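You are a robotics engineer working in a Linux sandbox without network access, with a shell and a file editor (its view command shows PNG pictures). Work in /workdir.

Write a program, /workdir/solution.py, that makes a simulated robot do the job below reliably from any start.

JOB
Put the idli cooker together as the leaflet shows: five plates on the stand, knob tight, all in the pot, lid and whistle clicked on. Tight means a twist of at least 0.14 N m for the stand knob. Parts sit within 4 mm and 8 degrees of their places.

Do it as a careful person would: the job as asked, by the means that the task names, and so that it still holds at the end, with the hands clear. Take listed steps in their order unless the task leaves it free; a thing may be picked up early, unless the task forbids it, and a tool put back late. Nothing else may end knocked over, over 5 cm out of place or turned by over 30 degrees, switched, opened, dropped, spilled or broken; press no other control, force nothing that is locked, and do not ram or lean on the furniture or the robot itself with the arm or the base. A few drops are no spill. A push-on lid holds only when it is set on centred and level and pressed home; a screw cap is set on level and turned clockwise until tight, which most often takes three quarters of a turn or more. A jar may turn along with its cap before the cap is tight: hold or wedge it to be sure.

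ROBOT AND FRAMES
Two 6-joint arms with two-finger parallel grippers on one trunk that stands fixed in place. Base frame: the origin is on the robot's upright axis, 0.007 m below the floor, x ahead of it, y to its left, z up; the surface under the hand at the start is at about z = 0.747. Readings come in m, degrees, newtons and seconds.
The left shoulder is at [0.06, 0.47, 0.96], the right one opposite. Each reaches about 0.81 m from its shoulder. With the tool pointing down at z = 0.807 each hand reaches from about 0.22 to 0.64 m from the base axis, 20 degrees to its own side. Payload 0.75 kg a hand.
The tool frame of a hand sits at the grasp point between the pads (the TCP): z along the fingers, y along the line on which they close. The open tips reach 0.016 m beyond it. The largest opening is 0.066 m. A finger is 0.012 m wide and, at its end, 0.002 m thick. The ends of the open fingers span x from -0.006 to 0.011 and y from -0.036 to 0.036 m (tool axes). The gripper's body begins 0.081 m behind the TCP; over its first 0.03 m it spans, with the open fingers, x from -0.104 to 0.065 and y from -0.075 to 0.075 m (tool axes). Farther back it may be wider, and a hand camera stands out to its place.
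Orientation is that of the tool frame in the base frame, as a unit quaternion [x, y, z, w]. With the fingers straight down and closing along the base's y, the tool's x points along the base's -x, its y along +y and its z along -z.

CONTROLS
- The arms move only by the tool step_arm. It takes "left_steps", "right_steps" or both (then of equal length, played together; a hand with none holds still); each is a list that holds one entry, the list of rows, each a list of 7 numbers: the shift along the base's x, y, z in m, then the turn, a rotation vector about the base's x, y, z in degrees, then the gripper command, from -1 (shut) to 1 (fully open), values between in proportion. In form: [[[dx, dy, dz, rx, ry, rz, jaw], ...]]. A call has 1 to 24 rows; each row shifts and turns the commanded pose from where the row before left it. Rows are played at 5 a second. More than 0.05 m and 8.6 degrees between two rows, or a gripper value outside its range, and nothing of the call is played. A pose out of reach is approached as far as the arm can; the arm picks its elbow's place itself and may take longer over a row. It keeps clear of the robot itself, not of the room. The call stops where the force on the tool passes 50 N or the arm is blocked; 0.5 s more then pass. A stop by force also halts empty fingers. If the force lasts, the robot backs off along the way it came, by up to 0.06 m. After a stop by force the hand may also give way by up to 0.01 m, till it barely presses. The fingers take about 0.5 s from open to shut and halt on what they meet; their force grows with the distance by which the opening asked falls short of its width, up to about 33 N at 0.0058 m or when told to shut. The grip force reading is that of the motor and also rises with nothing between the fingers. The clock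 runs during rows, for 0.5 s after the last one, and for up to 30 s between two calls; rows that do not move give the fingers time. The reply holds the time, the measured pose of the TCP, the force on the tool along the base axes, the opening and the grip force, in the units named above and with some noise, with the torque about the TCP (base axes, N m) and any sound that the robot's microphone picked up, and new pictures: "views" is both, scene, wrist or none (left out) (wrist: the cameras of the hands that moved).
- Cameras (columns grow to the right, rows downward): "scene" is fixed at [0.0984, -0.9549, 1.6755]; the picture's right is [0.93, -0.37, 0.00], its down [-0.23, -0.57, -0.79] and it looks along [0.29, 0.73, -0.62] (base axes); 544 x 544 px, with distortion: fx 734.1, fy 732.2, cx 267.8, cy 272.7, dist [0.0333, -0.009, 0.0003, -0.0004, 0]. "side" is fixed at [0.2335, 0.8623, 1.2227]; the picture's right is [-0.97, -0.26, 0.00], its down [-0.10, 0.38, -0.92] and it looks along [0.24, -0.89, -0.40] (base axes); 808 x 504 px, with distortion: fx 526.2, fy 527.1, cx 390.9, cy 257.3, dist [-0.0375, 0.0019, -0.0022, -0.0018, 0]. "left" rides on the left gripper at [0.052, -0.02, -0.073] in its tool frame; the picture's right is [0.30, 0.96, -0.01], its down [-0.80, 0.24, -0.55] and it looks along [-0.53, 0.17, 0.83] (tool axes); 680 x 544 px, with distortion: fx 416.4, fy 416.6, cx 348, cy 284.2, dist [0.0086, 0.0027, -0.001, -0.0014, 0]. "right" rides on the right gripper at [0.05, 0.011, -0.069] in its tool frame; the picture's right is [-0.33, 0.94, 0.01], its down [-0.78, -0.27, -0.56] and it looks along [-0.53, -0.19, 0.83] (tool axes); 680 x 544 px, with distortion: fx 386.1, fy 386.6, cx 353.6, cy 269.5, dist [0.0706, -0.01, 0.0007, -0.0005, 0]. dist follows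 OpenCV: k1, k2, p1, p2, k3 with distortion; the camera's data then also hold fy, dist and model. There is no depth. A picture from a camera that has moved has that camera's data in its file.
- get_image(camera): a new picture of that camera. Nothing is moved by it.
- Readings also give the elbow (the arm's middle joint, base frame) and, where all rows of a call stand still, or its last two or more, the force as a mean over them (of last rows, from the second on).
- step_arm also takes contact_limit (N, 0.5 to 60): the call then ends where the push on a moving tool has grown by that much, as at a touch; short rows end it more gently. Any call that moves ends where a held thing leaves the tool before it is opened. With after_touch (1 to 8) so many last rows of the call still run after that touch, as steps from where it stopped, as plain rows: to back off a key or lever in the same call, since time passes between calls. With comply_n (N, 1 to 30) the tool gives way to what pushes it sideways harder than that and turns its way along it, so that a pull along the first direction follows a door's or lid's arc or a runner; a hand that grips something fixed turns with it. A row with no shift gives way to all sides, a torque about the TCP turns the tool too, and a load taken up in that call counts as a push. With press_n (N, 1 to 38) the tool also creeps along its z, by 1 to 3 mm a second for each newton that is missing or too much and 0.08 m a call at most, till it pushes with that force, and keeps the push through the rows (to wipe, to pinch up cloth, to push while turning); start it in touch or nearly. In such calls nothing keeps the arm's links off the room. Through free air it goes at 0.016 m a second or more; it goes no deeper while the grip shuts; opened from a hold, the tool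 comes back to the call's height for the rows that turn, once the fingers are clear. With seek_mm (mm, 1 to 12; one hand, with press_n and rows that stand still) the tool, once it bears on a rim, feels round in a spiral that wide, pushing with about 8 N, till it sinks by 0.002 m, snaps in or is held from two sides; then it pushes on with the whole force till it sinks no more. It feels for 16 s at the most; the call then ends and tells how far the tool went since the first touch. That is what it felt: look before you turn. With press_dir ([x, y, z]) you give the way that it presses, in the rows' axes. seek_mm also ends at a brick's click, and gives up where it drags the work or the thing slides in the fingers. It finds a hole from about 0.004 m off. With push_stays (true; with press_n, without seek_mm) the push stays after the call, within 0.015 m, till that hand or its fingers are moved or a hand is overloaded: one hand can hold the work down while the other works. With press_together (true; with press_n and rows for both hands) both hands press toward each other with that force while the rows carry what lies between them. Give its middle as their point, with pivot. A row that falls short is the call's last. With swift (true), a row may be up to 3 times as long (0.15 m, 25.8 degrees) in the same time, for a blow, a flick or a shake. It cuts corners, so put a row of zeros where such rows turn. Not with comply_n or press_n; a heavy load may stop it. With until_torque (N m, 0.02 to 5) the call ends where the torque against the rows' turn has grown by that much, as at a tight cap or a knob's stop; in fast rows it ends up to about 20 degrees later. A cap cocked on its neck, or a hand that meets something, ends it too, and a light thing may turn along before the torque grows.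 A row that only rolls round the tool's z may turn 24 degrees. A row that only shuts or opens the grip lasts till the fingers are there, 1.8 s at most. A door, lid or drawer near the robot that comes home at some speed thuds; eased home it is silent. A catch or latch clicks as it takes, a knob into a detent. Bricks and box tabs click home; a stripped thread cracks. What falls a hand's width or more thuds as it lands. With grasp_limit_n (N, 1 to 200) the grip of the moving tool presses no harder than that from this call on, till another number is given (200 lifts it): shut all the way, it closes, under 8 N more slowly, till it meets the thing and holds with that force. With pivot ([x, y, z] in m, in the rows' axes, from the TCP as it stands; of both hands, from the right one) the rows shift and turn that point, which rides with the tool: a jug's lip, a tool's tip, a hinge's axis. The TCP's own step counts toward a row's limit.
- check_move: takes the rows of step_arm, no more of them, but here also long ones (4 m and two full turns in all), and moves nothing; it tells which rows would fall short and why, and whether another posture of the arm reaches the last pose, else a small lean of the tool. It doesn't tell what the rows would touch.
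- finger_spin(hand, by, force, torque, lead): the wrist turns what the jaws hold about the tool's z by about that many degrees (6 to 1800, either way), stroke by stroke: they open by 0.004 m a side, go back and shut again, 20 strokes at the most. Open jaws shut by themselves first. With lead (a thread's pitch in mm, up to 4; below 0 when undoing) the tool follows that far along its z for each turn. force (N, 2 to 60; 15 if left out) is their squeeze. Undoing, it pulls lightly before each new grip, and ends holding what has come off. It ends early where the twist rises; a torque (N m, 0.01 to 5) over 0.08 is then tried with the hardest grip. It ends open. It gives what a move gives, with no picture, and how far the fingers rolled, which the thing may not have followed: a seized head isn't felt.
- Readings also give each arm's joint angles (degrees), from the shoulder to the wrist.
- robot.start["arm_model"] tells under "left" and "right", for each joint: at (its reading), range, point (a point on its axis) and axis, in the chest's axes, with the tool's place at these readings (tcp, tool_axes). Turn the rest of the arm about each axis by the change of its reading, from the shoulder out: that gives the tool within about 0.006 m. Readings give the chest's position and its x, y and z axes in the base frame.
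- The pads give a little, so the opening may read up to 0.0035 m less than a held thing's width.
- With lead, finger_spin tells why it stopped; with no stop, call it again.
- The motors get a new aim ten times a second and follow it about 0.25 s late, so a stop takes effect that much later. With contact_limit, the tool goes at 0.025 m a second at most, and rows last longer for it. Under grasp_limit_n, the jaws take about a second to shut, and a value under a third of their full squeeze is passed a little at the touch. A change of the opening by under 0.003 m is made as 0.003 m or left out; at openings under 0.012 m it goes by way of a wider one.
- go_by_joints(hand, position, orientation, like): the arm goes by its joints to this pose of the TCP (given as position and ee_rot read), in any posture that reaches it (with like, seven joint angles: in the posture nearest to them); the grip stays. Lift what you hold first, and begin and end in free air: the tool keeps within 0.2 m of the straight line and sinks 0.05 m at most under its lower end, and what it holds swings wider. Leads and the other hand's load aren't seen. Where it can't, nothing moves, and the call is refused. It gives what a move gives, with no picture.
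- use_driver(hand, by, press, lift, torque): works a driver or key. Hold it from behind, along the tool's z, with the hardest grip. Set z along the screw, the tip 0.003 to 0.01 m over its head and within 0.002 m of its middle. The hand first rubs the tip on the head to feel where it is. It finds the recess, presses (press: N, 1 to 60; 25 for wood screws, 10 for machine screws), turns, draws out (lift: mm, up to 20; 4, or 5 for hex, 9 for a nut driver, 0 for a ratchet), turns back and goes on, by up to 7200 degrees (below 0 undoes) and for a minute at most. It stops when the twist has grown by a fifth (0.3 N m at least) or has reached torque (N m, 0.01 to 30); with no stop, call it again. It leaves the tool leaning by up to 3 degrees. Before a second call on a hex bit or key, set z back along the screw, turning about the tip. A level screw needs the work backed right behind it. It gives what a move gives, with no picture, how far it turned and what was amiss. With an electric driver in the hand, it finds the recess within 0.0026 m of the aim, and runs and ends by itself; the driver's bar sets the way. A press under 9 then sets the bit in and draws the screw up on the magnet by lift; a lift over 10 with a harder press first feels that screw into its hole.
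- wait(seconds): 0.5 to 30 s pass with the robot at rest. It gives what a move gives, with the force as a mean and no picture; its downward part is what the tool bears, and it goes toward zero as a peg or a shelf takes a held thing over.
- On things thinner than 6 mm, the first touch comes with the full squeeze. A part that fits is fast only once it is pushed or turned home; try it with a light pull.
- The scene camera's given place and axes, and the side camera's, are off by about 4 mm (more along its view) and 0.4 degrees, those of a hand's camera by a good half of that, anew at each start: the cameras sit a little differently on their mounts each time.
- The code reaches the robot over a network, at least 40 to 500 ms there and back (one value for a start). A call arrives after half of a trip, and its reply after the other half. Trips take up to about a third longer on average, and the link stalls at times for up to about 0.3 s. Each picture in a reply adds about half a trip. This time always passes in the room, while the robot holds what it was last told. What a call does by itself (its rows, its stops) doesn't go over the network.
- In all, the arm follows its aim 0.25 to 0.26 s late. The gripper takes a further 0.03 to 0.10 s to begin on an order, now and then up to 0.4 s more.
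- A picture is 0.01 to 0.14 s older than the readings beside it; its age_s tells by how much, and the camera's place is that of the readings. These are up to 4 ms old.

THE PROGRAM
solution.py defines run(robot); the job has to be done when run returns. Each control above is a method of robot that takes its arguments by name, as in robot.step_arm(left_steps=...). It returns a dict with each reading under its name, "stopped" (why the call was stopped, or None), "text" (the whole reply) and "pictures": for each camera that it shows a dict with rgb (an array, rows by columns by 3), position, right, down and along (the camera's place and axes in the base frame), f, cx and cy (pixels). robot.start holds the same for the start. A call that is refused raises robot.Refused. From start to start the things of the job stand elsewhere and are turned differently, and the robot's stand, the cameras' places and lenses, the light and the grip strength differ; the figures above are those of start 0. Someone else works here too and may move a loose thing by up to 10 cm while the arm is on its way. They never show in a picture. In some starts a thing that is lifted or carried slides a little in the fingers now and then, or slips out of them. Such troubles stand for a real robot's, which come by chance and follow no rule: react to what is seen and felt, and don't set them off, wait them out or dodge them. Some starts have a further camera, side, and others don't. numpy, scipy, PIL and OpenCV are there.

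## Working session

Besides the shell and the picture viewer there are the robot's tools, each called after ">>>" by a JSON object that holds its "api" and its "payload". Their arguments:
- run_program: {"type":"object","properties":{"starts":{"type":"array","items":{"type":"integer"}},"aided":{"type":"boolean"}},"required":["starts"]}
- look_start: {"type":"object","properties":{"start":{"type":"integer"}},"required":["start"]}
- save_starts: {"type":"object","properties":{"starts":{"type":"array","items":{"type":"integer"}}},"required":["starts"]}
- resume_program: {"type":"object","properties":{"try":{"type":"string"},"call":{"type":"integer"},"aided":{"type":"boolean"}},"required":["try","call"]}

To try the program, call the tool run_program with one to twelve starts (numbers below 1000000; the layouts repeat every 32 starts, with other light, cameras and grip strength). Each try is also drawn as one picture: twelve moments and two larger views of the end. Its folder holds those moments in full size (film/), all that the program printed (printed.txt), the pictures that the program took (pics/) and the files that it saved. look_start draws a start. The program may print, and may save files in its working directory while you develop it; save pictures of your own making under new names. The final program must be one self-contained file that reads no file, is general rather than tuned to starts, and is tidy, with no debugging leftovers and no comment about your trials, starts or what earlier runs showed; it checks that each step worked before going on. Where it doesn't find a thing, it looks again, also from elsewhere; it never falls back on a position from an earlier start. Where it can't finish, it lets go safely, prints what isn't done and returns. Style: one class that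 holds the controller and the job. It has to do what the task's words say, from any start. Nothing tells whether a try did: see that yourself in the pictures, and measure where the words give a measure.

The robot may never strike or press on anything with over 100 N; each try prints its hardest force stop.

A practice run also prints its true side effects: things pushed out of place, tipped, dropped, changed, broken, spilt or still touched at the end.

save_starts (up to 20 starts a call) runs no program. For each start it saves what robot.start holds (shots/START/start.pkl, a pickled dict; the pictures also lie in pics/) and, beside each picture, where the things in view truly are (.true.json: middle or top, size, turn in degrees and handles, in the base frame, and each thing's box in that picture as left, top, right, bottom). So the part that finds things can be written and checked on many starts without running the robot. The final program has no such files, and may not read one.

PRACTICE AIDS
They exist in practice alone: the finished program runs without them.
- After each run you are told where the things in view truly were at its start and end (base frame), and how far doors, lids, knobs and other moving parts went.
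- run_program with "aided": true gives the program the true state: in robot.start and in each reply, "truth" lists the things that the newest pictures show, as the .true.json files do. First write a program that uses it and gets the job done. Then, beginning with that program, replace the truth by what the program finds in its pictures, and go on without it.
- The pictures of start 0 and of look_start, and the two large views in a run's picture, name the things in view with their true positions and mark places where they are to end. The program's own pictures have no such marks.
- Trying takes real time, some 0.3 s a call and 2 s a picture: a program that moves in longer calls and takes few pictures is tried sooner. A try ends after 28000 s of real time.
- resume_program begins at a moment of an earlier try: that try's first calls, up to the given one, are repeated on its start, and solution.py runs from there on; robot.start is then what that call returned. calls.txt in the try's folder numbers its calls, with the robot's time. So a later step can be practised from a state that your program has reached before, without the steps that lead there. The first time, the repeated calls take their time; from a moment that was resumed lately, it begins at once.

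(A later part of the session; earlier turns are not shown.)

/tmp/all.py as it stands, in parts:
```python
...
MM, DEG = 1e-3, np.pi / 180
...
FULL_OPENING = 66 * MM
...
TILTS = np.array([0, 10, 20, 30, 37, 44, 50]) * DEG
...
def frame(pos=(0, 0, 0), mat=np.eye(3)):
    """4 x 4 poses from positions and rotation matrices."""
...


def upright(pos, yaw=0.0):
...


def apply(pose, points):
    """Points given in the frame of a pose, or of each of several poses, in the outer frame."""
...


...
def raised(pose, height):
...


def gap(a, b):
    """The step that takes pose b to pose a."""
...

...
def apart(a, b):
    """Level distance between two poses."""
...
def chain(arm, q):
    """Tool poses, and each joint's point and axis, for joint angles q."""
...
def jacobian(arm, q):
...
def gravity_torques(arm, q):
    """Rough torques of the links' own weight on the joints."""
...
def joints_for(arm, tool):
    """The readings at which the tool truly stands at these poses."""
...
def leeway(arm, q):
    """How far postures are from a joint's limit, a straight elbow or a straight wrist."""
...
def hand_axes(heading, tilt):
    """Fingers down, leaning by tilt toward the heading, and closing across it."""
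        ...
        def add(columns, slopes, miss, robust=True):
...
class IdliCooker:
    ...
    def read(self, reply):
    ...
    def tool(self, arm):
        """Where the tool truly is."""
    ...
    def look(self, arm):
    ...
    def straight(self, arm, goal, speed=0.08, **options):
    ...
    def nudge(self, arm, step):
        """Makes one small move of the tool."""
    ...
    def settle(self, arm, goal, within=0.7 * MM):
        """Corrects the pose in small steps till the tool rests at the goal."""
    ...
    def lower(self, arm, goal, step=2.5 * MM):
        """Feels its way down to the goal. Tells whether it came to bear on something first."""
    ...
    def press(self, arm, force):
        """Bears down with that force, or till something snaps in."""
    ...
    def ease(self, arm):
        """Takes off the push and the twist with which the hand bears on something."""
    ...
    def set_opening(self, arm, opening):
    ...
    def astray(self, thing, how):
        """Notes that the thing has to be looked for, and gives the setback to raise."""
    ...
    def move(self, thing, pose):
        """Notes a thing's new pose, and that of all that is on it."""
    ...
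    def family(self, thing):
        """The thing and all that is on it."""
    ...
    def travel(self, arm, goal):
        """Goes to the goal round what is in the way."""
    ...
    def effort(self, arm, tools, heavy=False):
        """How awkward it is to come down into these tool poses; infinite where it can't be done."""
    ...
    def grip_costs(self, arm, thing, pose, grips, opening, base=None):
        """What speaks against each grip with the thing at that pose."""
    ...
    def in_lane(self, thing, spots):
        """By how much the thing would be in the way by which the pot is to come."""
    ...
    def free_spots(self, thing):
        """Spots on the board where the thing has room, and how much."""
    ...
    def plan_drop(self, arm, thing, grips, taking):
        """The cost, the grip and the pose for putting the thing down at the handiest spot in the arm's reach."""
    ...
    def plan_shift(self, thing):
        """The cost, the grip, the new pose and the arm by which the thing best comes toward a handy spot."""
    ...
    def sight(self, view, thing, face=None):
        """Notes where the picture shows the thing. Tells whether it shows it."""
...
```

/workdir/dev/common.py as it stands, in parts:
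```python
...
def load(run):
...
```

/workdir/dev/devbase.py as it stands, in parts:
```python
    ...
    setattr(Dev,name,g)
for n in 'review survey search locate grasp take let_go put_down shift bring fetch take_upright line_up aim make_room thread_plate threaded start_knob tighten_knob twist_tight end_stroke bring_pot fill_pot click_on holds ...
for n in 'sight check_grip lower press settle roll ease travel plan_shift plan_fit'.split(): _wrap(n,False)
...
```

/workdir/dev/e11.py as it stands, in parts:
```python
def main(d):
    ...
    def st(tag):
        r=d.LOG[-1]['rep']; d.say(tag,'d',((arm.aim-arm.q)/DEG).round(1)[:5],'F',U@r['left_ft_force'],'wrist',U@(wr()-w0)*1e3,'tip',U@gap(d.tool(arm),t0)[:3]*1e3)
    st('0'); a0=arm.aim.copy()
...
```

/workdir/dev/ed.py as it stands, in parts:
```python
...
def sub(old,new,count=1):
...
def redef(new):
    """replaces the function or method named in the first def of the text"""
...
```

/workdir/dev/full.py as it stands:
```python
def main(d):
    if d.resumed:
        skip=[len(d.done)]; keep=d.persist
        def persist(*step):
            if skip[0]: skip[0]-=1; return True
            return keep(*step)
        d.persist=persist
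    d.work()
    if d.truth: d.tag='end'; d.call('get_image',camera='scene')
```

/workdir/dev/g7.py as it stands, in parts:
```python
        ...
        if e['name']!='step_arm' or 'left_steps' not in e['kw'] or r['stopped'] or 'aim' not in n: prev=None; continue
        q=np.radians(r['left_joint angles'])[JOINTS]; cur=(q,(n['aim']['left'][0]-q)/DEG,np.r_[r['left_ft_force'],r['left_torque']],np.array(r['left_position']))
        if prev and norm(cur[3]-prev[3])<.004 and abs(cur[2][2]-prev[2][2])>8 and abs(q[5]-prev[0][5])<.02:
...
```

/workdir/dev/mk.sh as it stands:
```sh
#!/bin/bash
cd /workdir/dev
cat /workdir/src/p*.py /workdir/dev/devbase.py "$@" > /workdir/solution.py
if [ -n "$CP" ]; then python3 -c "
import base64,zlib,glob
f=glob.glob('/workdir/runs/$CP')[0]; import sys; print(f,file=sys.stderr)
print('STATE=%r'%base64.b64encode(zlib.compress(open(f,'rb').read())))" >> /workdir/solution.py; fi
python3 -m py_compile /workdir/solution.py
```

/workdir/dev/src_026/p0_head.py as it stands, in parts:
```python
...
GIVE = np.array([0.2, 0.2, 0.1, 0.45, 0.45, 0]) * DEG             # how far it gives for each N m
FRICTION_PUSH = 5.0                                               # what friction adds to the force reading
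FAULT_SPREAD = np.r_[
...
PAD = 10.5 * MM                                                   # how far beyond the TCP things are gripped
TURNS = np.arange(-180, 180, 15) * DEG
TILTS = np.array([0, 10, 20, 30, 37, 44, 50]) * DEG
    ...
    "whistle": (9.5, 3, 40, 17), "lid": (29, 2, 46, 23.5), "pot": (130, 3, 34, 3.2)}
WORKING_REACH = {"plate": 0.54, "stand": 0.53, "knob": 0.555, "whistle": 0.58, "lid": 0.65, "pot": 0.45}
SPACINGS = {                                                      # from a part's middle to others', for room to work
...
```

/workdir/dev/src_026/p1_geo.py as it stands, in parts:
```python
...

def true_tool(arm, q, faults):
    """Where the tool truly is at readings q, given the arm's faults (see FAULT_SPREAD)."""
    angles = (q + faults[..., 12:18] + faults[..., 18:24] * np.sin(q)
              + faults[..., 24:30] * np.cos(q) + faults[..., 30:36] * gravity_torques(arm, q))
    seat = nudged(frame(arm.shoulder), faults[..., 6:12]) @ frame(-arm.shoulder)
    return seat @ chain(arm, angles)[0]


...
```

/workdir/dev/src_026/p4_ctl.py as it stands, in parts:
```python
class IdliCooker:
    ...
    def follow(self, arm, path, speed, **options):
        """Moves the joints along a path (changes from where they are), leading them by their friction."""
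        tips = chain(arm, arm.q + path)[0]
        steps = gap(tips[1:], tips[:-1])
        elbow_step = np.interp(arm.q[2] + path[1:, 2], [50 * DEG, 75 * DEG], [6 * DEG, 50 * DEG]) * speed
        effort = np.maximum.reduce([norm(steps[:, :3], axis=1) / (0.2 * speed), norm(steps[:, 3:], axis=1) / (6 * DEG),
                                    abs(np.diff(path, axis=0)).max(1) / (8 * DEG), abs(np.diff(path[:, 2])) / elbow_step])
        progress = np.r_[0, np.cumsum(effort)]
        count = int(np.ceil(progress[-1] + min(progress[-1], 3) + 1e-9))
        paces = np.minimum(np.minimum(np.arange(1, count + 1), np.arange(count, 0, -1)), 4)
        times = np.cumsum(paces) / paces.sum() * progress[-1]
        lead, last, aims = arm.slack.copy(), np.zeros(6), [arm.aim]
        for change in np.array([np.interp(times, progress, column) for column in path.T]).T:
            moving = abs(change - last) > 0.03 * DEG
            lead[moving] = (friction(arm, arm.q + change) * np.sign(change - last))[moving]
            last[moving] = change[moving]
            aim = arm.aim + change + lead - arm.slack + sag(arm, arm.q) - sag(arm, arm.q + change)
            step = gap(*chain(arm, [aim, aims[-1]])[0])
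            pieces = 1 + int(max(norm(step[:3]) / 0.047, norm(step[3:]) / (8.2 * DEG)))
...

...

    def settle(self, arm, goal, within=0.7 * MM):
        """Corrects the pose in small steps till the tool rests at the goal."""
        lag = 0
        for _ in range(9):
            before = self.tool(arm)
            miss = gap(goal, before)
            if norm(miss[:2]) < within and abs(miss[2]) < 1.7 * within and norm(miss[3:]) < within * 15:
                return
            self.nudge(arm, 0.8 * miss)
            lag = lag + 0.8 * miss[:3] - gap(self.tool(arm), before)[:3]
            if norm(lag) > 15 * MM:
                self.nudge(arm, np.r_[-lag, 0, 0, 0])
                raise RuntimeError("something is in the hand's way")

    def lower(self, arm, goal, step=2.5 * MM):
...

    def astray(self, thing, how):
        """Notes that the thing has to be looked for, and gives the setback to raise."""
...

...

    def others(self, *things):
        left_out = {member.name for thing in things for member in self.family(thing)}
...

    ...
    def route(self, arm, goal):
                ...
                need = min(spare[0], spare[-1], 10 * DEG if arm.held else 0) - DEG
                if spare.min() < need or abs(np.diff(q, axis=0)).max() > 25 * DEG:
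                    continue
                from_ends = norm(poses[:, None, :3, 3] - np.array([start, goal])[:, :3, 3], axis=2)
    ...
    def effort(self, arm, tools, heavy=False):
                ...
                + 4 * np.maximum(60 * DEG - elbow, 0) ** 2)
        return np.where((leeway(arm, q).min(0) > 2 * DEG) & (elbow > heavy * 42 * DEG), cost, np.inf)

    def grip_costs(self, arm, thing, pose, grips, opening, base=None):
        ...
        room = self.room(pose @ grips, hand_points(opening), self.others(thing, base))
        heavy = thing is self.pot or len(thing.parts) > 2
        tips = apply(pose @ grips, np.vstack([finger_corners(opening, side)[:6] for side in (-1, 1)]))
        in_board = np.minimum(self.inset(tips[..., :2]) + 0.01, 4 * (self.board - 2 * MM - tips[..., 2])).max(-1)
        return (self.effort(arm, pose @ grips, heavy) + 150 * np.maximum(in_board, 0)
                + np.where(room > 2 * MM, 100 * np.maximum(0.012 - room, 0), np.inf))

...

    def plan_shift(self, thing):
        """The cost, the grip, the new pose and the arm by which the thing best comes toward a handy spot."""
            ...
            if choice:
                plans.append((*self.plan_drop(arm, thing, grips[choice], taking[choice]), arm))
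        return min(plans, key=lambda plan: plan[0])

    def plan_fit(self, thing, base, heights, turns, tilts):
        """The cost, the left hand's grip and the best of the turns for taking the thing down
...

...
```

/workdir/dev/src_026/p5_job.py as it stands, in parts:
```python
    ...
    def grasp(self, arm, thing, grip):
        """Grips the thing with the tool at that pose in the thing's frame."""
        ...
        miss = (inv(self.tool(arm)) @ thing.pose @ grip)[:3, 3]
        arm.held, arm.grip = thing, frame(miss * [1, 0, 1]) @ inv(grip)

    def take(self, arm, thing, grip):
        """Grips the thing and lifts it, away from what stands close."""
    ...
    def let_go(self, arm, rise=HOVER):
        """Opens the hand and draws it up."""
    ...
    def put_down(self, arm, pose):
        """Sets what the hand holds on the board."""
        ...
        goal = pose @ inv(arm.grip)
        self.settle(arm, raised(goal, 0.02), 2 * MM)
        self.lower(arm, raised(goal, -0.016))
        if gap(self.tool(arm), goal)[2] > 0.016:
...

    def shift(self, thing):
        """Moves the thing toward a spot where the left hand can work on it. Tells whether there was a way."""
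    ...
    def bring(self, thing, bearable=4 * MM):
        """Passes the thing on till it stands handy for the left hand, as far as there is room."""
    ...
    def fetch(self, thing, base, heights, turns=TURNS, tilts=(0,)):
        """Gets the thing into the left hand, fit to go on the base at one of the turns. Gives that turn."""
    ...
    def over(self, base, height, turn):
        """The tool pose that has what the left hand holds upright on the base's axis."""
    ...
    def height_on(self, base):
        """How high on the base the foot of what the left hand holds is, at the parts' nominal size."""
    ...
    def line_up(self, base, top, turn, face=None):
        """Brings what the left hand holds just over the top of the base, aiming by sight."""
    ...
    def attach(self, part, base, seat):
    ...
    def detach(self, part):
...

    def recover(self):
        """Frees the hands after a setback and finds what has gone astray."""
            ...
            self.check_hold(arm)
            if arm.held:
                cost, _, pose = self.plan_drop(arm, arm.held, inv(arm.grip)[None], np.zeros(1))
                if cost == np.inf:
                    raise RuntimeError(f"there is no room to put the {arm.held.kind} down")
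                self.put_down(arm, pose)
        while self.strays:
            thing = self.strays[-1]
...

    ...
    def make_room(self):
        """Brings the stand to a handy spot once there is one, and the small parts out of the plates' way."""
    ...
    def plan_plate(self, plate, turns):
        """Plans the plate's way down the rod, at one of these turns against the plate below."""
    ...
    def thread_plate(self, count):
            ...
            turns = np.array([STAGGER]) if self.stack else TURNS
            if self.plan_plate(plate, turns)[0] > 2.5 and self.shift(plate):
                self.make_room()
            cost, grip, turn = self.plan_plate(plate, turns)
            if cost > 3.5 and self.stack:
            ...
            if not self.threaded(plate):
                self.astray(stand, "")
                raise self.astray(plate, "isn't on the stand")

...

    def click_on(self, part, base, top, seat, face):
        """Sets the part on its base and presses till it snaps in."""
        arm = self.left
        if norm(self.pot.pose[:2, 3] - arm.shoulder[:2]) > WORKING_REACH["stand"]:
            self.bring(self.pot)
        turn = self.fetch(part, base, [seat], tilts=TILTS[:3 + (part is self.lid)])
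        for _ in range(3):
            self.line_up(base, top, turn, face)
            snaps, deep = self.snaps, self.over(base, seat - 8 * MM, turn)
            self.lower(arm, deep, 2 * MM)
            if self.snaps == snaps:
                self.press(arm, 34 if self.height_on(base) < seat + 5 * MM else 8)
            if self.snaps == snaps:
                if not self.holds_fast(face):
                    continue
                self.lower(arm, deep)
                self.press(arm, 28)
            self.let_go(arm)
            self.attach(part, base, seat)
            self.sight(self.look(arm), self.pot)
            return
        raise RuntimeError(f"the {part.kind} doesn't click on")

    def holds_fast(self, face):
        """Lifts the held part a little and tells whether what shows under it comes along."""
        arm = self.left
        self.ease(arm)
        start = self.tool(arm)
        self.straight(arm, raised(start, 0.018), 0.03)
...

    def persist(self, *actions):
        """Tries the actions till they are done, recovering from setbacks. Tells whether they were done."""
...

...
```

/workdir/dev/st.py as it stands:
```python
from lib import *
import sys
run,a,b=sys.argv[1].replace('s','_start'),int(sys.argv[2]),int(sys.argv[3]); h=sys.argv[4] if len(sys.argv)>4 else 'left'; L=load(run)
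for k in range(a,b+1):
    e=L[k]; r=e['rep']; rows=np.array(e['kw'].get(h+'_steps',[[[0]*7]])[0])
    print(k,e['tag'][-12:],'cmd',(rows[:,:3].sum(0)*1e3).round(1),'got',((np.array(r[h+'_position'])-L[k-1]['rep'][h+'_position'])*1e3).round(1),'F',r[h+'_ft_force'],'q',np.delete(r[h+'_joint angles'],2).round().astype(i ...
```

View /workdir/start0/pics/000_side.png

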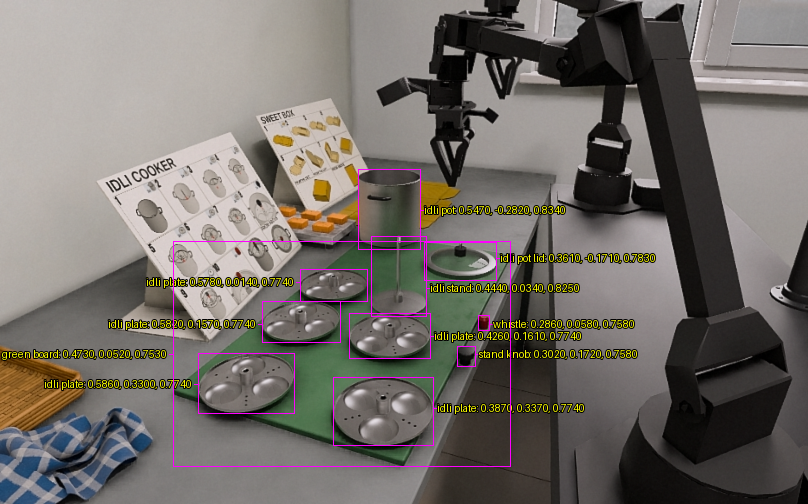

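```bash
cd /workdir; ls; ls dev/*.png; python3 - <<'E'
import json,glob
f=sorted(glob.glob('/workdir/shots/0/pics/*scene*.true.json'))[0]
T=json.load(open(f)); T=T if isinstance(T,list) else T.get('things',T)
seen=set()
for t in T:
    if t['name'] not in seen: seen.add(t['name']); print(json.dumps(t)[:260])
E
```

```text
__pycache__
dev
pics
runs
shots
solution.py
src
src_old
start0
dev/m0.png
dev/m1.png
{"name": "idli pot", "centre": [0.547, -0.282, 0.834], "size": [0.197, 0.145, 0.151], "yaw": 88.0, "tilt": 0, "foot_top_z": [0.758, 0.909], "box": [327, 319, 430, 453]}
{"name": "idli stand", "centre": [0.444, 0.034, 0.825], "size": [0.101, 0.101, 0.133], "yaw": 45.0, "tilt": 0, "foot_top_z": [0.758, 0.891], "box": [217, 258, 270, 332]}
{"name": "idli plate", "centre": [0.426, 0.161, 0.774], "size": [0.129, 0.129, 0.03], "yaw": 85.0, "tilt": 0, "foot_top_z": [0.758, 0.789], "box": [180, 253, 245, 295]}
{"name": "stand knob", "centre": [0.302, 0.172, 0.758], "size": [0.027, 0.027, 0.022], "yaw": -81.0, "tilt": 0, "foot_top_z": [0.747, 0.77], "box": [143, 282, 158, 297]}
{"name": "idli pot lid", "centre": [0.361, -0.171, 0.783], "size": [0.154, 0.154, 0.05], "yaw": -74.0, "tilt": 0, "foot_top_z": [0.758, 0.808], "handles": [[0.361, -0.171, 0.79]], "box": [192, 366, 286, 440]}
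{"name": "whistle", "centre": [0.286, 0.058, 0.758], "size": [0.018, 0.018, 0.021], "yaw": 129.0, "tilt": 0, "foot_top_z": [0.747, 0.768], "box": [153, 322, 164, 336]}
{"name": "green board", "centre": [0.473, 0.052, 0.753], "size": [0.667, 0.349, 0.011], "yaw": -97.0, "tilt": 0, "foot_top_z": [0.747, 0.758], "box": [146, 203, 356, 466]}
```

```bash
cd /workdir/dev; grep -n "RAISE\|STOP\|heard\|thread_plate\|shift stand" ../runs/026_start15/out.txt | cut -c1-130 | head -16; awk -F'[][ ]' '$2>=333 && $2<=372' ../runs/026_start15/out.txt | sed 's/ t[0-9]*\] */] /; s/-> None//; s/  */ /g' | cut -c1-130; echo; awk -F'[][ ]' '$2>=474 && $2<=498' ../runs/026_start12/out.txt | sed 's/ t[0-9]*\] */] /; s/-> None//; s/  */ /g' | cut -c1-130 | grep -v "aim "
```

```text
119:[72 t238] thread_plate 1
150:[124 t334] thread_plate 2
201:[213 t506] thread_plate 3
232:[269 t600] thread_plate 4
263:[316 t680] thread_plate 5
404:[533 t1052]    shift stand
405:[533 t1052]     plan_shift stand -> (0.2238 <0.0 0.0 140.9 y-30 t0.0> <530.0 300.0 761.8 y15 t0.0> left) 
414:[549 t1079]         STOP stopped in row 7 (left hand): the held thing left the tool; the commanded pose is now the measured on
415:[549 t1079]     RAISE take left stand <0.0 0.0 140.9 y-30 t0.0> : the stand slipped out of the fingers
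426:[557 t1099]    shift stand
427:[557 t1099]     plan_shift stand -> (0.2231 <0.0 0.0 140.9 y-30 t0.0> <530.0 300.0 761.8 y15 t0.0> left) 
473:[638 t1242]       RAISE settle right <532.2 -50.8 928.3 y54 t37.0> 0.0015 : something is in the hand's way
563:[813 t1564]      !! heard : snap
594:[860 t1646]      !! heard : snap
[335] travel left <443.1 115.9 945.8 y-31 t0.0> 
[337] settle left <443.1 115.9 934.0 y-31 t0.0> 0.002 at <442.9 116.2 934.4 y-31 t0.3> F4.9 T0.00 w15.6
[338] check_grip left -> view338 grip <-2.6 -1.0 32.9 y-155 t0.3> w15.6
[341] settle left <442.6 115.7 920.9 y-35 t0.3> at <442.2 115.8 920.6 y-35 t0.5> F-3.4 T-0.04 w15.6
[346] lower left <442.6 115.7 901.4 y-35 t0.3> -> False at <442.2 115.5 898.6 y-35 t0.8> F4.9 T-0.01 w15.6
[351] lower left <442.6 115.7 869.3 y-35 t0.3> 0.004 -> True at <442.5 115.2 884.9 y-35 t0.3> F17.7 T0.06 w15.6
[352] ease left at <442.4 115.4 884.9 y-35 t0.3> F8.6 T-0.02 w15.6
[353] check_grip left -> view353 grip <-2.9 -0.7 35.1 y-156 t0.4> w15.6
[353] let_go left 0.0531
[353] ease left at <442.5 115.5 884.9 y-35 t0.3> F7.5 T0.02 w15.6
[356] threaded plate 4
[357] sight view357 stand -> True <440.4 117.1 761.8 y0 t0.0>
[357] -> True 
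[357] ease left at <444.4 115.6 938.4 y-35 t0.6> F1.6 T0.02 w65.6
[358] ease right at <339.3 -461.9 1061.3 y-0 t0.4> F-5.3 T-0.01 w65.6
[358] review 
[359] travel left <316.1 102.5 992.7 y-55 t0.0> 
[360] start_knob 
[360] bring stand
[360] fetch knob stand (0.1213)
[360] plan_fit knob stand (0.1213) arr(24,) (0) -> (0.1609 <0.0 0.0 22.2 y-135 t0.0> 1.571) 
[360] take left knob <0.0 0.0 22.2 y-135 t0.0>
[360] grasp left knob <0.0 0.0 22.2 y-135 t0.0>
[362] travel left <331.8 12.7 834.0 y-120 t0.0> 
[363] sight view363 knob -> True <331.7 11.7 761.8 y15 t0.0>
[367] settle left <331.7 11.7 812.0 y-120 t0.0> 0.0015 at <331.4 11.0 811.2 y-120 t0.1> F3.0 T-0.01 w45.6
[372] lower left <331.7 11.7 785.0 y-120 t0.0> 0.0035 -> False at <331.4 12.7 783.7 y-120 t0.3> F3.8 T0.01 w45.6

[474] check_grip left -> view474 grip <0.6 -1.0 24.1 y-60 t0.0> w25.7
[474] sight view474 stand None -> True <402.4 296.5 754.0 y30 t0.0>
[476] settle left <401.6 297.4 926.6 y131 t0.0> 0.0012 at <401.3 298.3 926.3 y131 t0.3> F0.5 T-0.03 w25.7
[477] check_grip left -> view477 grip <0.6 -1.0 23.2 y-60 t0.0> w25.7
[477] sight view477 stand None -> True <402.3 296.5 754.0 y30 t0.0>
[483] settle left <401.5 297.3 918.6 y131 t0.0> 0.0005 at <401.3 297.5 918.0 y131 t0.3> F-2.8 T-0.03 w25.7
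[491] lower left <401.5 297.3 897.4 y131 t0.0> -> True at <402.9 296.1 906.7 y131 t0.7> F21.4 T-0.01 w25.7
[491] press left 8 at <402.9 296.1 906.7 y131 t0.7> F21.4 T-0.01 w25.7
[492] roll left -2.758 0.2356 -> True at <402.8 295.9 905.7 y173 t0.4> F20.8 T0.03 w25.7
[492] end_stroke 
[493] ease left at <403.0 295.8 905.9 y172 t0.4> F17.1 T-0.07 w25.7
[495] roll left 2.758 0.384 -> True at <401.1 296.4 898.8 y127 t0.4> F3.8 T0.01 w65.9
[496] sight view496 stand -> True <403.4 296.2 754.0 y16 t0.0>
[496] -> 0.2325 
[496] tighten_knob 
[497] roll left 2.653 0.1222 -> True at <400.8 295.9 898.7 y122 t0.5> F3.9 T-0.03 w65.9
[498] roll left 2.548 0.1222 -> True at <400.9 296.4 898.7 y116 t0.4> F1.6 T0.08 w65.9
```

```bash
cd /workdir/dev; cat > stag.py <<'E'
from lib import *
import sys
for run in sys.argv[1:]:
  L=load(run.replace('s','_start')); last=None; n=0
  for k,e in enumerate(L):
    T=e['rep'].get('truth')
    if not T: continue
    P=[t for t in T if t['name']=='idli plate']; S=[t for t in T if t['name']=='idli stand']
    if len(P)<5 or not S: continue
    S=S[0]; P=sorted([p for p in P if norm(np.subtract(p['centre'],S['centre'])[:2])<0.01],key=lambda t:t['centre'][2])
    P=[p for i,p in enumerate(P) if p['foot_top_z'][1]-S['foot_top_z'][0]<0.047+0.0208*i]
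    y=np.array([S['yaw']]+[p['yaw'] for p in P])
    if last is not None and len(last)==len(y) and len(y)>2:
        d=(y-last+180)%360-180
        if np.ptp(d[1:])>3 and n<6: n+=1; print(run,k,e['tag'][-24:],d.round(),'tilt',[S['tilt']]+[p['tilt'] for p in P],'F',e['rep'].get('left_ft_force'))
    last=y
E
python3 stag.py 026s{8,9,10,12,13,14,15,16,17,18,19} 024s{3,4,5,6,7}
```

```text
026s12 492 start_knob/roll [  0.   0.   0.   0.   6. -14.] tilt [0, 0, 0, 0, 0, 0] F [5.4, -3.3, 20.8]
026s15 248 thread_plate/lower [ -1. -16.  12.] tilt [0, 0, 0] F [0.8, -0.6, 4.9]
```

```bash
cd /workdir/dev; python3 - <<'E'
from lib import *
L=load('026_start15')
for k in list(range(244,251))+list(range(342,349)):
    e=L[k]; T=e['rep']['truth']; P=[t for t in T if t['name']=='idli plate']; S=[t for t in T if t['name']=='idli stand'][0]
    P=sorted([p for p in P if norm(np.subtract(p['centre'],S['centre'])[:2])<0.03],key=lambda t:t['centre'][2])
    print(k,e['tag'][-6:],'S',S['centre'],S['tilt'],'held',P[-1]['centre'],P[-1]['tilt'],[int(p['yaw']) for p in P[:-1]],e['rep']['left_ft_force'])
L=load('026_start12')
for k in range(486,494):
    e=L[k]; T=e['rep']['truth']; S=[t for t in T if t['name']=='idli stand'][0]; K=[t for t in T if t['name']=='stand knob'][0]
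    print(k,e['tag'][-6:],S['centre'],S['tilt'],K['centre'],K['tilt'],K['yaw'],e['rep']['left_position'],e['rep']['left_ft_force'][2])
E
```

```text
244 /lower S [0.445, 0.118, 0.826] 0 held [0.446, 0.116, 0.891] 0 [-29, 30] [1.4, -2.7, 5.1]
245 /lower S [0.445, 0.118, 0.826] 0 held [0.446, 0.117, 0.888] 0 [-29, 30] [1.3, -1.7, 4.3]
246 /lower S [0.445, 0.118, 0.826] 0 held [0.446, 0.117, 0.886] 0 [-29, 30] [2.4, -2.4, 5.2]
247 /lower S [0.445, 0.118, 0.826] 0 held [0.446, 0.118, 0.882] 0 [-29, 30] [1.4, -1.7, 5.6]
248 /lower S [0.446, 0.119, 0.826] 0 held [0.446, 0.119, 0.877] 0 [-45, 42] [0.8, -0.6, 4.9]
249 /lower S [0.446, 0.119, 0.826] 0 held [0.446, 0.119, 0.871] 0 [-45, 42] [2.7, -1.7, 6.0]
250 /lower S [0.446, 0.119, 0.827] 0 held [0.446, 0.119, 0.863] 0 [-45, 42] [-2.8, 2.9, 4.2]
342 /lower S [0.444, 0.118, 0.826] 0 held [0.444, 0.119, 0.897] 0 [-45, 42, 89, 149] [2.1, -2.3, 6.1]
343 /lower S [0.444, 0.118, 0.826] 0 held [0.444, 0.119, 0.894] 0 [-45, 42, 89, 149] [1.3, -1.6, 4.9]
344 /lower S [0.444, 0.118, 0.826] 0 held [0.444, 0.118, 0.89] 0 [-45, 42, 89, 149] [17.6, -16.6, -0.6]
345 /lower S [0.444, 0.118, 0.826] 0 held [0.443, 0.117, 0.885] 1 [-45, 42, 89, 149] [2.5, -2.0, 6.5]
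346 /lower S [0.443, 0.117, 0.827] 0 held [0.443, 0.118, 0.878] 1 [-48, 39, 81, 165] [1.4, -1.8, 4.9]
347 /lower S [0.443, 0.118, 0.826] 0 held [0.442, 0.118, 0.871] 1 [-49, 35, 75, -151] [2.1, -2.5, 4.6]
348 /lower S [0.443, 0.118, 0.826] 0 held [0.443, 0.118, 0.865] 0 [-49, 35, 75, -151] [9.7, -11.2, 14.2]
486 /lower [0.407, 0.293, 0.821] 0 [0.406, 0.294, 0.9] 1 -175.0 [0.4055, 0.2897, 0.9125] 6.5
487 /lower [0.407, 0.293, 0.821] 0 [0.407, 0.294, 0.896] 1 -175.0 [0.4062, 0.2891, 0.909] 6.9
488 /lower [0.407, 0.293, 0.821] 0 [0.407, 0.293, 0.894] 0 -175.0 [0.4069, 0.2888, 0.9071] 10.6
489 /lower [0.408, 0.293, 0.821] 0 [0.408, 0.293, 0.894] 0 -175.0 [0.4072, 0.2885, 0.9068] 19.7
490 /lower [0.408, 0.293, 0.821] 0 [0.408, 0.293, 0.894] 0 -176.0 [0.4073, 0.2884, 0.9068] 18.2
491 /lower [0.408, 0.293, 0.821] 0 [0.408, 0.293, 0.894] 0 -176.0 [0.4073, 0.2884, 0.9068] 21.4
492 b/roll [0.408, 0.293, 0.821] 0 [0.408, 0.293, 0.893] 0 -133.0 [0.4072, 0.2881, 0.9057] 20.8
493 e/ease [0.408, 0.293, 0.821] 0 [0.408, 0.293, 0.893] 0 -134.0 [0.4074, 0.288, 0.9059] 17.1
```

```bash
cd /workdir/dev; grep -h "hand's way" ../runs/02[346]_start*/out.txt | wc -l; python3 st.py 026s13 230 235 | cut -c1-110; python3 st.py 026s15 631 638 right | cut -c1-110
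```

```text
4
230 e/take/grasp cmd [0. 0. 0.] got [ 0.  -0.4 -0.1] F [-6.0, -0.6, 4.1] q [  5  54  47  -2  81 -62] 
231 grasp/settle cmd [ -3.3  -2.4 -23.5] got [ -2.2   0.2 -21.8] F [4.7, -0.5, 5.8] q [  5  56  49  -2  78 -62
232 grasp/settle cmd [ 7.3 -3.  25.1] got [-0.3 -3.3 -0.4] F [-5.4, -0.1, -4.9] q [  5  56  49  -2  78 -62] 
233 grasp/settle cmd [0.2 1.1 1.1] got [0.8 0.  0. ] F [31.5, -3.3, -4.3] q [  5  55  49  -2  77 -62] 
234 grasp/settle cmd [ -3.7   3.3 -22.7] got [-0.5  0.7 -0.3] F [-16.9, 0.7, 2.0] q [  5  56  49  -2  78 -62] 
235 grasp/settle cmd [-2.2  1.1  6.8] got [ -4.9   2.2 -14.2] F [28.6, -2.4, -5.3] q [  5  55  53  -2  74 -62]
631 grasp/travel cmd [186.8 420.4   8.5] got [187.6 416.6   2.5] F [-20.3, -18.7, -9.6] q [41 33 48  4 61 -6] 
632 grasp/travel cmd [   2.8    6.3 -116.7] got [   3.2    7.5 -110.5] F [3.1, 2.6, 7.1] q [41 36 66  6 40 -9]
633 t/take/grasp cmd [0. 0. 0.] got [ 0.   0.1 -0.4] F [2.9, 2.3, 6.2] q [41 36 66  6 40 -9] 
634 t/take/grasp cmd [0. 0. 0.] got [0.2 0.1 0. ] F [4.6, 2.1, 5.9] q [41 36 66  6 40 -9] 
635 grasp/settle cmd [ -1.   -7.1 -24. ] got [ -3.   -5.3 -23.5] F [3.4, 4.1, 6.8] q [ 40  36  69  12  38 -20]
636 grasp/settle cmd [ 2.3 -0.9 -0.5] got [-0.1 -1.8 -6.4] F [-20.2, -13.0, -1.5] q [ 40  37  69  13  38 -22] 
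637 grasp/settle cmd [ 1.5 -1.3 29.5] got [ 0.9 -2.3  0.5] F [2.7, 1.9, -7.0] q [ 39  37  69  13  39 -21] 
638 grasp/settle cmd [ -8.3   1.7 -49.3] got [ -2.9   1.1 -14.7] F [4.0, 3.2, 6.9] q [ 40  37  71  13  36 -22]
```

```bash
cd /workdir/dev; cat ed.py; cat > /tmp/e.py <<'E'
from ed import *
sub('''FRICTION_PUSH = 5.0 ''','''HEAVY_LOAD, SHOULDER_LIMIT = 6.5, 12.0                            # N, and the N m that the shoulder can raise
FRICTION_PUSH = 5.0 ''')
sub('''def true_tool(arm, q, faults):''','''def strain(arm, q):
    """By how much a heavy load in these postures is more than the shoulder can raise."""
    reach = norm(chain(arm, q)[0][..., :2, 3] - arm.shoulder[:2], axis=-1)
    return gravity_torques(arm, q)[..., 1] + HEAVY_LOAD * reach - SHOULDER_LIMIT


def shoulder_lag(arm, q):
    """How far the shoulder stays below a path of postures with a heavy load: once strained, it only sinks."""
    strained = np.maximum.accumulate(strain(arm, q) > 0)
    return np.where(strained, np.maximum.accumulate(q[:, 1] * strained) - q[:, 1], 0)


def true_tool(arm, q, faults):''')
sub('''        tips = chain(arm, arm.q + path)[0]
''','''        if self.heavy(arm.held):
            outward = np.linalg.solve(jacobian(arm, arm.q), np.r_[chain(arm, arm.q)[1][4, :2] - arm.shoulder[:2], 0, 0, 0, 0])
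            path = path + np.outer(shoulder_lag(arm, arm.q + path), outward / outward[1])
        tips = chain(arm, arm.q + path)[0]
''')
redef('''    def settle(self, arm, goal, within=0.7 * MM):
        """Corrects the pose in small steps till the tool rests at the goal."""
        lag, relaxed = 0, (arm.aim - arm.q, arm.slack)
        for _ in range(9):
            before = self.tool(arm)
            miss = gap(goal, before)
            if norm(miss[:2]) < within and abs(miss[2]) < 1.7 * within and norm(miss[3:]) < within * 15:
                return
            self.nudge(arm, 0.8 * miss)
            lag = lag + 0.8 * miss[:3] - gap(self.tool(arm), before)[:3]
            if np.hypot(norm(lag[:2]), min(lag[2], 0)) > 18 * MM:
                arm.eased = relaxed
                raise RuntimeError("something is in the hand's way")
''')
sub('''    def others(self, *things):''','''    def heavy(self, thing):
        return thing is self.pot or len(self.family(thing)) > 3

    def others(self, *things):''')
sub('''                if spare.min() < need or abs(np.diff(q, axis=0)).max() > 25 * DEG:
''','''                if (spare.min() < need or abs(np.diff(q, axis=0)).max() > 25 * DEG
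                        or self.heavy(arm.held) and shoulder_lag(arm, q).max() > 2.5 * DEG):
''')
sub('''        return np.where((leeway(arm, q).min(0) > 2 * DEG) & (elbow > heavy * 42 * DEG), cost, np.inf)''',
'''        if heavy:
            cost = np.where(elbow > 42 * DEG, cost + 0.5 * np.maximum(strain(arm, q[0]) + 0.5, 0), np.inf)
        return np.where(leeway(arm, q).min(0) > 2 * DEG, cost, np.inf)''')
sub('''        heavy = thing is self.pot or len(thing.parts) > 2
''','')
sub("pose @ grips, heavy) + 150","pose @ grips, self.heavy(thing)) + 150")
redef('''    def plan_drop(self, arm, thing, grips, taking, away=None):
        """The cost, the grip and the pose for putting the thing down at the handiest spot in the arm's reach,
        or just away from another thing."""
        spots, room = self.free_spots(thing)
        unease, way = self.unease(thing, spots), norm(spots - thing.pose[:2, 3], axis=1)
        worth = way + 25 * np.maximum(0.03 - room, 0) + np.clip(50 * (self.in_lane(thing, spots) + 0.015), 0, 1.2)
        for other in self.strays + [away] * bool(away):
            worth += 30 * np.maximum(0.25 - norm(spots - other.pose[:2, 3], axis=1), 0)
        if away:
            worth[norm(spots - away.pose[:2, 3], axis=1) < apart(thing.pose, away.pose) + 0.02] = np.inf
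        else:
            worth += np.where(unease > -4 * MM, 2 + 8 * unease, 20 * np.maximum(unease + 0.025, 0))
            if not arm.held:
                worth[(unease > max(self.unease(thing, thing.pose[:2, 3]) - 0.03, -4 * MM)) | (way < 0.03)] = np.inf
        q = joints_for(arm, thing.pose @ grips)
        least_shoulder = np.where(self.heavy(thing) & (strain(arm, q) > 0), q[:, 1], -np.inf)
        order = np.argsort(worth + 10 * np.maximum(norm(spots - arm.shoulder[:2], axis=1) - 0.6, 0))
        best, opening, skin = (np.inf, None, None), self.grips(thing)[1], self.skin(thing)
        for i in np.r_[order[:6], order[6:280:7]]:
            poses = upright([*spots[i], self.board], TURNS)
            if worth[i] + taking.min() < best[0] and np.isfinite(self.effort(arm, poses[:, None] @ grips)).any():
                costs = worth[i] + taking + self.grip_costs(arm, thing, poses[:, None], grips, opening)
                costs[self.room(poses, skin, self.others(thing)) < 6 * MM] = np.inf
                costs[joints_for(arm, poses[:, None] @ grips)[..., 1] < least_shoulder] = np.inf
                turn, grip = np.unravel_index(costs.argmin(), costs.shape)
                if costs.min() < best[0]:
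                    best = costs.min(), grips[grip], poses[turn]
        return best
''')
sub("def plan_shift(self, thing):","def plan_shift(self, thing, away):")
sub("grips[choice], taking[choice]), arm))","grips[choice], taking[choice], away), arm))")
sub('''    def plan_fit(self, thing, base''','''    def in_the_way(self, thing):
        """Where no hand gets at the thing, the others without which one would."""
        def open_to_hand(without):
            return any(self.grip_costs(arm, thing, thing.pose, grips, opening, without).min() < np.inf for arm in self.arms)

        grips, opening, _ = self.grips(thing)
        return [] if open_to_hand(None) else [other for other in self.others(thing) if not other.base and open_to_hand(other)]

    def plan_fit(self, thing, base''')
redef('''    def shift(self, thing, away=None):
        """Moves the thing toward a spot where the left hand can work on it, or else clears the way to it.
        Tells whether anything could be moved."""
        cost, *plan = self.plan_shift(thing, away)
        if cost == np.inf:
            return not away and any(self.shift(other, thing) for other in self.in_the_way(thing))
        grip, pose, arm = plan
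        self.take(arm, thing, grip)
        self.put_down(arm, pose)
        return True
''')
sub('''        self.settle(arm, raised(goal, 0.02), 2 * MM)
        self.lower(arm, raised(goal, -0.016))''','''        if not self.heavy(thing):
            self.settle(arm, raised(goal, 0.02), 2 * MM)
        self.lower(arm, raised(goal, -0.016))''')
sub('''            if arm.held:
                cost, _, pose = self.plan_drop(arm, arm.held, inv(arm.grip)[None], np.zeros(1))
                if cost == np.inf:
                    raise RuntimeError(f"there is no room to put the {arm.held.kind} down")
                self.put_down(arm, pose)
''','''            if arm.held:
                self.unload(arm)
''')
sub('''    def recover(self):''','''    def unload(self, arm):
        """Puts what the hand holds down on a free spot; where that keeps failing, on what is below."""
        thing = arm.held
        self.move(thing, self.tool(arm) @ arm.grip)
        cost, _, pose = self.plan_drop(arm, thing, inv(arm.grip)[None], np.zeros(1))
        arm.unloadings += 1
        if cost < np.inf and arm.unloadings < 3:
            self.put_down(arm, pose)
        elif self.lower(arm, raised(self.tool(arm), self.board - 0.03 - thing.pose[2, 3]), 4 * MM):
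            self.let_go(arm)
            self.astray(thing)
        else:
            raise RuntimeError(f"there is nothing to put the {thing.kind} on")

    def recover(self):''')
sub("arm.held, arm.grip = thing, frame(miss * [1, 0, 1]) @ inv(grip)","arm.held, arm.grip, arm.unloadings = thing, frame(miss * [1, 0, 1]) @ inv(grip), 0")
sub("def astray(self, thing, how):",'def astray(self, thing, how="has gone astray"):')
sub('self.astray(stand, "")','self.astray(stand)')
sub('''            if self.plan_plate(plate, turns)[0] > 2.5 and self.shift(plate):
                self.make_room()
''','''            for most in (2.5, 9):
                if self.plan_plate(plate, turns)[0] > most and self.shift(plate):
                    self.make_room()
''')
redef('''    def click_on(self, part, base, top, seat, face):
        """Sets the part on its base and presses till it snaps in."""
        arm = self.left
        if part.base:
            self.detach(part)
        elif norm(self.pot.pose[:2, 3] - arm.shoulder[:2]) > WORKING_REACH["stand"]:
            self.bring(self.pot)
        turn = self.fetch(part, base, [seat], tilts=TILTS[:3 + (part is self.lid)])
        grip, snaps = inv(arm.grip), self.snaps
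        for _ in range(3):
            self.line_up(base, top, turn, face)
            self.lower(arm, self.over(base, seat - 8 * MM, turn), 2 * MM)
            if self.snaps == snaps and self.height_on(base) > seat + 5 * MM:
                self.ease(arm)
                continue
            self.leave_on(base, seat)
            if self.snaps == snaps:
                self.press_home(part)
            if self.snaps > snaps:
                return
            self.detach(part)
            self.grasp(arm, part, grip)
            self.straight(arm, raised(self.tool(arm), 0.015), 0.03)
            if self.height_on(base) < seat + 6 * MM:
                self.lower(arm, self.over(base, seat - 8 * MM, turn), 2 * MM)
                return self.leave_on(base, seat)
        raise RuntimeError(f"the {part.kind} doesn't click on")
''')
s=open('/workdir/src/p5_job.py').read()
a=s.index('    def holds_fast'); b=s.index('    def persist')
s=s[:a]+'''    def leave_on(self, base, seat):
        part = self.left.held
        self.let_go(self.left)
        self.attach(part, base, seat)
        self.sight(self.look(self.left), self.pot)

    def press_home(self, part):
        """Presses on the top of the part with the fingertips."""
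        arm, (height, opening) = self.left, np.array(PRESSING[part.kind]) * MM
        axes = hand_axes(*np.array(list(product(TURNS, TILTS[:4]))).T)
        tools = frame(apply(part.pose, [0, 0, height * self.scale]) - axes @ FINGERTIP, axes)
        turning = norm(gap(tools, self.tool(arm))[:, 3:], axis=1)
        goal = tools[np.argmin(self.effort(arm, raised(tools, -0.03)) + 0.3 * turning)]
        self.travel(arm, raised(goal, 0.022))
        self.set_opening(arm, opening)
        self.settle(arm, raised(goal, 0.015))
        if self.lower(arm, raised(goal, -6 * MM), 2 * MM):
            self.press(arm, 36)
        self.ease(arm)
        self.straight(arm, raised(self.tool(arm), 0.025))
        self.set_opening(arm, FULL_OPENING)

'''+s[b:]
open('/workdir/src/p5_job.py','w').write(s)
sub('''WORKING_REACH = {''','''PRESSING = {"lid": (38, 14), "whistle": (21, 0)}                  # height of the top, opening
WORKING_REACH = {''')
sub('''TURNS = np.arange(-180''','''FINGERTIP = np.array([3, 0, 16]) * MM
TURNS = np.arange(-180''')
E
cp /tmp/e.py e_tmp.py; python3 e_tmp.py; sed -i 's/click_on holds_fast/click_on press_home unload/' devbase.py; ls ../runs/026_start{8,11,12,13,19}/cp_step[279]* | xargs -n8 | sed 's,../runs/026_,,g'; CP=026_start12/cp_step9* ./mk.sh full.py
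```

```text
import glob,re
def sub(old,new,count=1):
    hits=[p for p in sorted(glob.glob('/workdir/src/p*.py')) if old in open(p).read()]
    assert len(hits)==1 and (count==0 or open(hits[0]).read().count(old)==count),(hits,old)
    s=open(hits[0]).read(); open(hits[0],'w').write(s.replace(old,new))
def redef(new):
    """replaces the function or method named in the first def of the text"""
    new=new.lstrip('\n'); ind,name=re.match(r'( *)def (\w+)',new).groups()
    for p in sorted(glob.glob('/workdir/src/p*.py')):
        s=open(p).read(); m=re.search(r'^%sdef %s\(.*?\n(?=\n+%s\S|\n+\S|\Z)'%(ind,name,ind),s,re.S|re.M)
        if m: open(p,'w').write(s[:m.start()]+new+s[m.end():]); return
    raise KeyError(name)
start11/cp_step2_124.pkl start12/cp_step2_136.pkl start12/cp_step7_610.pkl start12/cp_step9_894.pkl start13/cp_step2_120.pkl start13/cp_step7_553.pkl start13/cp_step9_716.pkl start19/cp_step2_187.pkl
start19/cp_step7_591.pkl start19/cp_step9_722.pkl start8/cp_step2_130.pkl start8/cp_step7_555.pkl start8/cp_step9_689.pkl/workdir/runs/026_start12/cp_step9_894.pkl
```

>>> {"api": "resume_program", "payload": {"try": "026_start12", "call": 894, "aided": true}}

```text
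start 12: the program ran to its end; ended at 2020 s after 109 calls; force stops 0; side effects: none; picture: runs/027_start12/film.png
truly, at the start (base frame, m): idli pot middle [0.577, -0.206, 0.831], turned -93.0 degrees; idli stand middle [0.426, -0.019, 0.821], turned -69.0 degrees; idli plate middle [0.42, 0.127, 0.769], turned -66.0 degrees; idli plate middle [0.437, 0.288, 0.769], turned -48.0 degrees; idli plate middle [0.579, 0.118, 0.769], turned 94.0 degrees; idli plate middle [0.58, 0.3, 0.769], turned -49.0 degrees; idli plate middle [0.591, -0.024, 0.769], turned -65.0 degrees; stand knob middle [0.344, 0.051, 0.765], turned -7.0 degrees; idli pot lid middle [0.389, -0.162, 0.779], turned 106.0 degrees; whistle middle [0.403, -0.301, 0.764], turned 174.0 degrees; green board middle [0.483, 0.024, 0.748], turned -95.0 degrees; yellow sweet box right front ear middle [0.528, -0.419, 0.743], turned to -0.0 degrees (shut 90.0, open 0.0); mango sweet middle [0.721, -0.215, 0.799], turned 87.0 degrees; mango sweet middle [0.711, -0.278, 0.787], turned 85.0 degrees; yellow sweet box inner wall middle [0.646, -0.379, 0.743], turned to 0.0 degrees (shut 90.0, open 0.0); yellow sweet box wall top middle [0.644, -0.404, 0.743], turned to -0.0 degrees (shut 90.0, open 0.0)
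truly, at the end (base frame, m): idli pot middle [0.382, 0.156, 0.831], turned -49.0 degrees; idli stand middle [0.382, 0.156, 0.825], turned 138.0 degrees; idli plate middle [0.382, 0.156, 0.865], turned 12.0 degrees; idli plate middle [0.383, 0.156, 0.783], turned 145.0 degrees; idli plate middle [0.382, 0.156, 0.824], turned -95.0 degrees; idli plate middle [0.382, 0.156, 0.845], turned -28.0 degrees; idli plate middle [0.382, 0.156, 0.804], turned -154.0 degrees; stand knob middle [0.382, 0.156, 0.892], turned 53.0 degrees; idli pot lid middle [0.382, 0.156, 0.925], turned 136.0 degrees; whistle middle [0.382, 0.156, 0.95], turned 174.0 degrees; yellow sweet box right side middle [0.52, -0.52, 0.743], turned to 0.0 degrees (shut 90.0, open 0.0); yellow sweet box right front ear middle [0.528, -0.419, 0.743], turned to -0.0 degrees (shut 90.0, open 0.0); yellow sweet box right back ear middle [0.512, -0.618, 0.743], turned to 0.0 degrees (shut 90.0, open 0.0); yellow sweet box middle [0.634, -0.529, 0.743], turned 175.0 degrees; yellow sweet box front wall middle [0.642, -0.43, 0.743], turned to -0.0 degrees (shut 90.0, open 0.0); yellow sweet box right lid wing middle [0.514, -0.716, 0.743], turned to 0.0 degrees (shut 90.0, open 0.0)
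truly, parts that move: yellow sweet box right front ear turns from 90 (shut) to 0 (open) degrees: -0 at the start, -0 to -0 on the way, -0 at the end; yellow sweet box inner wall turns from 90 (shut) to 0 (open) degrees: 0 at the start, 0 to 0 on the way, 0 at the end; yellow sweet box wall top turns from 90 (shut) to 0 (open) degrees: -0 at the start, -0 to -0 on the way, -0 at the end; yellow sweet box right side turns from 90 (shut) to 0 (open) degrees: 0 at the start, 0 to 0 on the way, 0 at the end; yellow sweet box right back ear turns from 90 (shut) to 0 (open) degrees: 0 at the start, 0 to 0 on the way, 0 at the end; yellow sweet box front wall turns from 90 (shut) to 0 (open) degrees: -0 at the start, -0 to -0 on the way, -0 at the end; yellow sweet box right lid wing turns from 90 (shut) to 0 (open) degrees: 0 at the start, 0 to 0 on the way, 0 at the end
The idli cooker is put together.
```

```bash
cd /workdir/dev; cat > lg.sh <<'E'
#!/bin/bash
# lg.sh 026s15 from to
awk -F'[][ ]' -v a=$2 -v b=$3 '$2>=a && $2<=b' /workdir/runs/${1/s/_start}/out.txt | sed 's/ t[0-9]*\] */] /; s/-> None//; s/  */ /g' | grep -v "] aim \|] ease\|] -> *$" | cut -c1-${W:-130}
E
chmod +x lg.sh; ./lg.sh 027s12 70 200 | tail -14; ./mk.sh full.py
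```

```text
[75] lower left <379.9 157.0 952.4 y-45 t0.0> 0.002 -> True at <379.3 157.5 960.3 y-45 t0.3> F-3.0 T-0.01 w17.5
[75] let_go left
[80] sight view80 pot -> True <377.8 158.9 754.0 y-48 t0.0>
[80] press_home whistle
[81] travel left <379.9 156.8 1000.0 y-45 t0.0> 
[91] settle left <379.9 156.8 993.0 y-45 t0.0> at <380.2 157.1 991.1 y-45 t0.4> F-4.7 T-0.04 w0.0
[99] lower left <379.9 156.8 972.0 y-45 t0.0> 0.002 -> True at <379.4 156.4 978.4 y-45 t0.5> F20.1 T0.04 w0.0
[104] !! heard : snap
[104] press left 36 at <378.4 156.0 977.5 y-45 t0.4> F27.9 T-0.02 w0.0
[108] travel left <340.0 460.0 1060.0 y0 t0.0> 
[109] cpu 4
```

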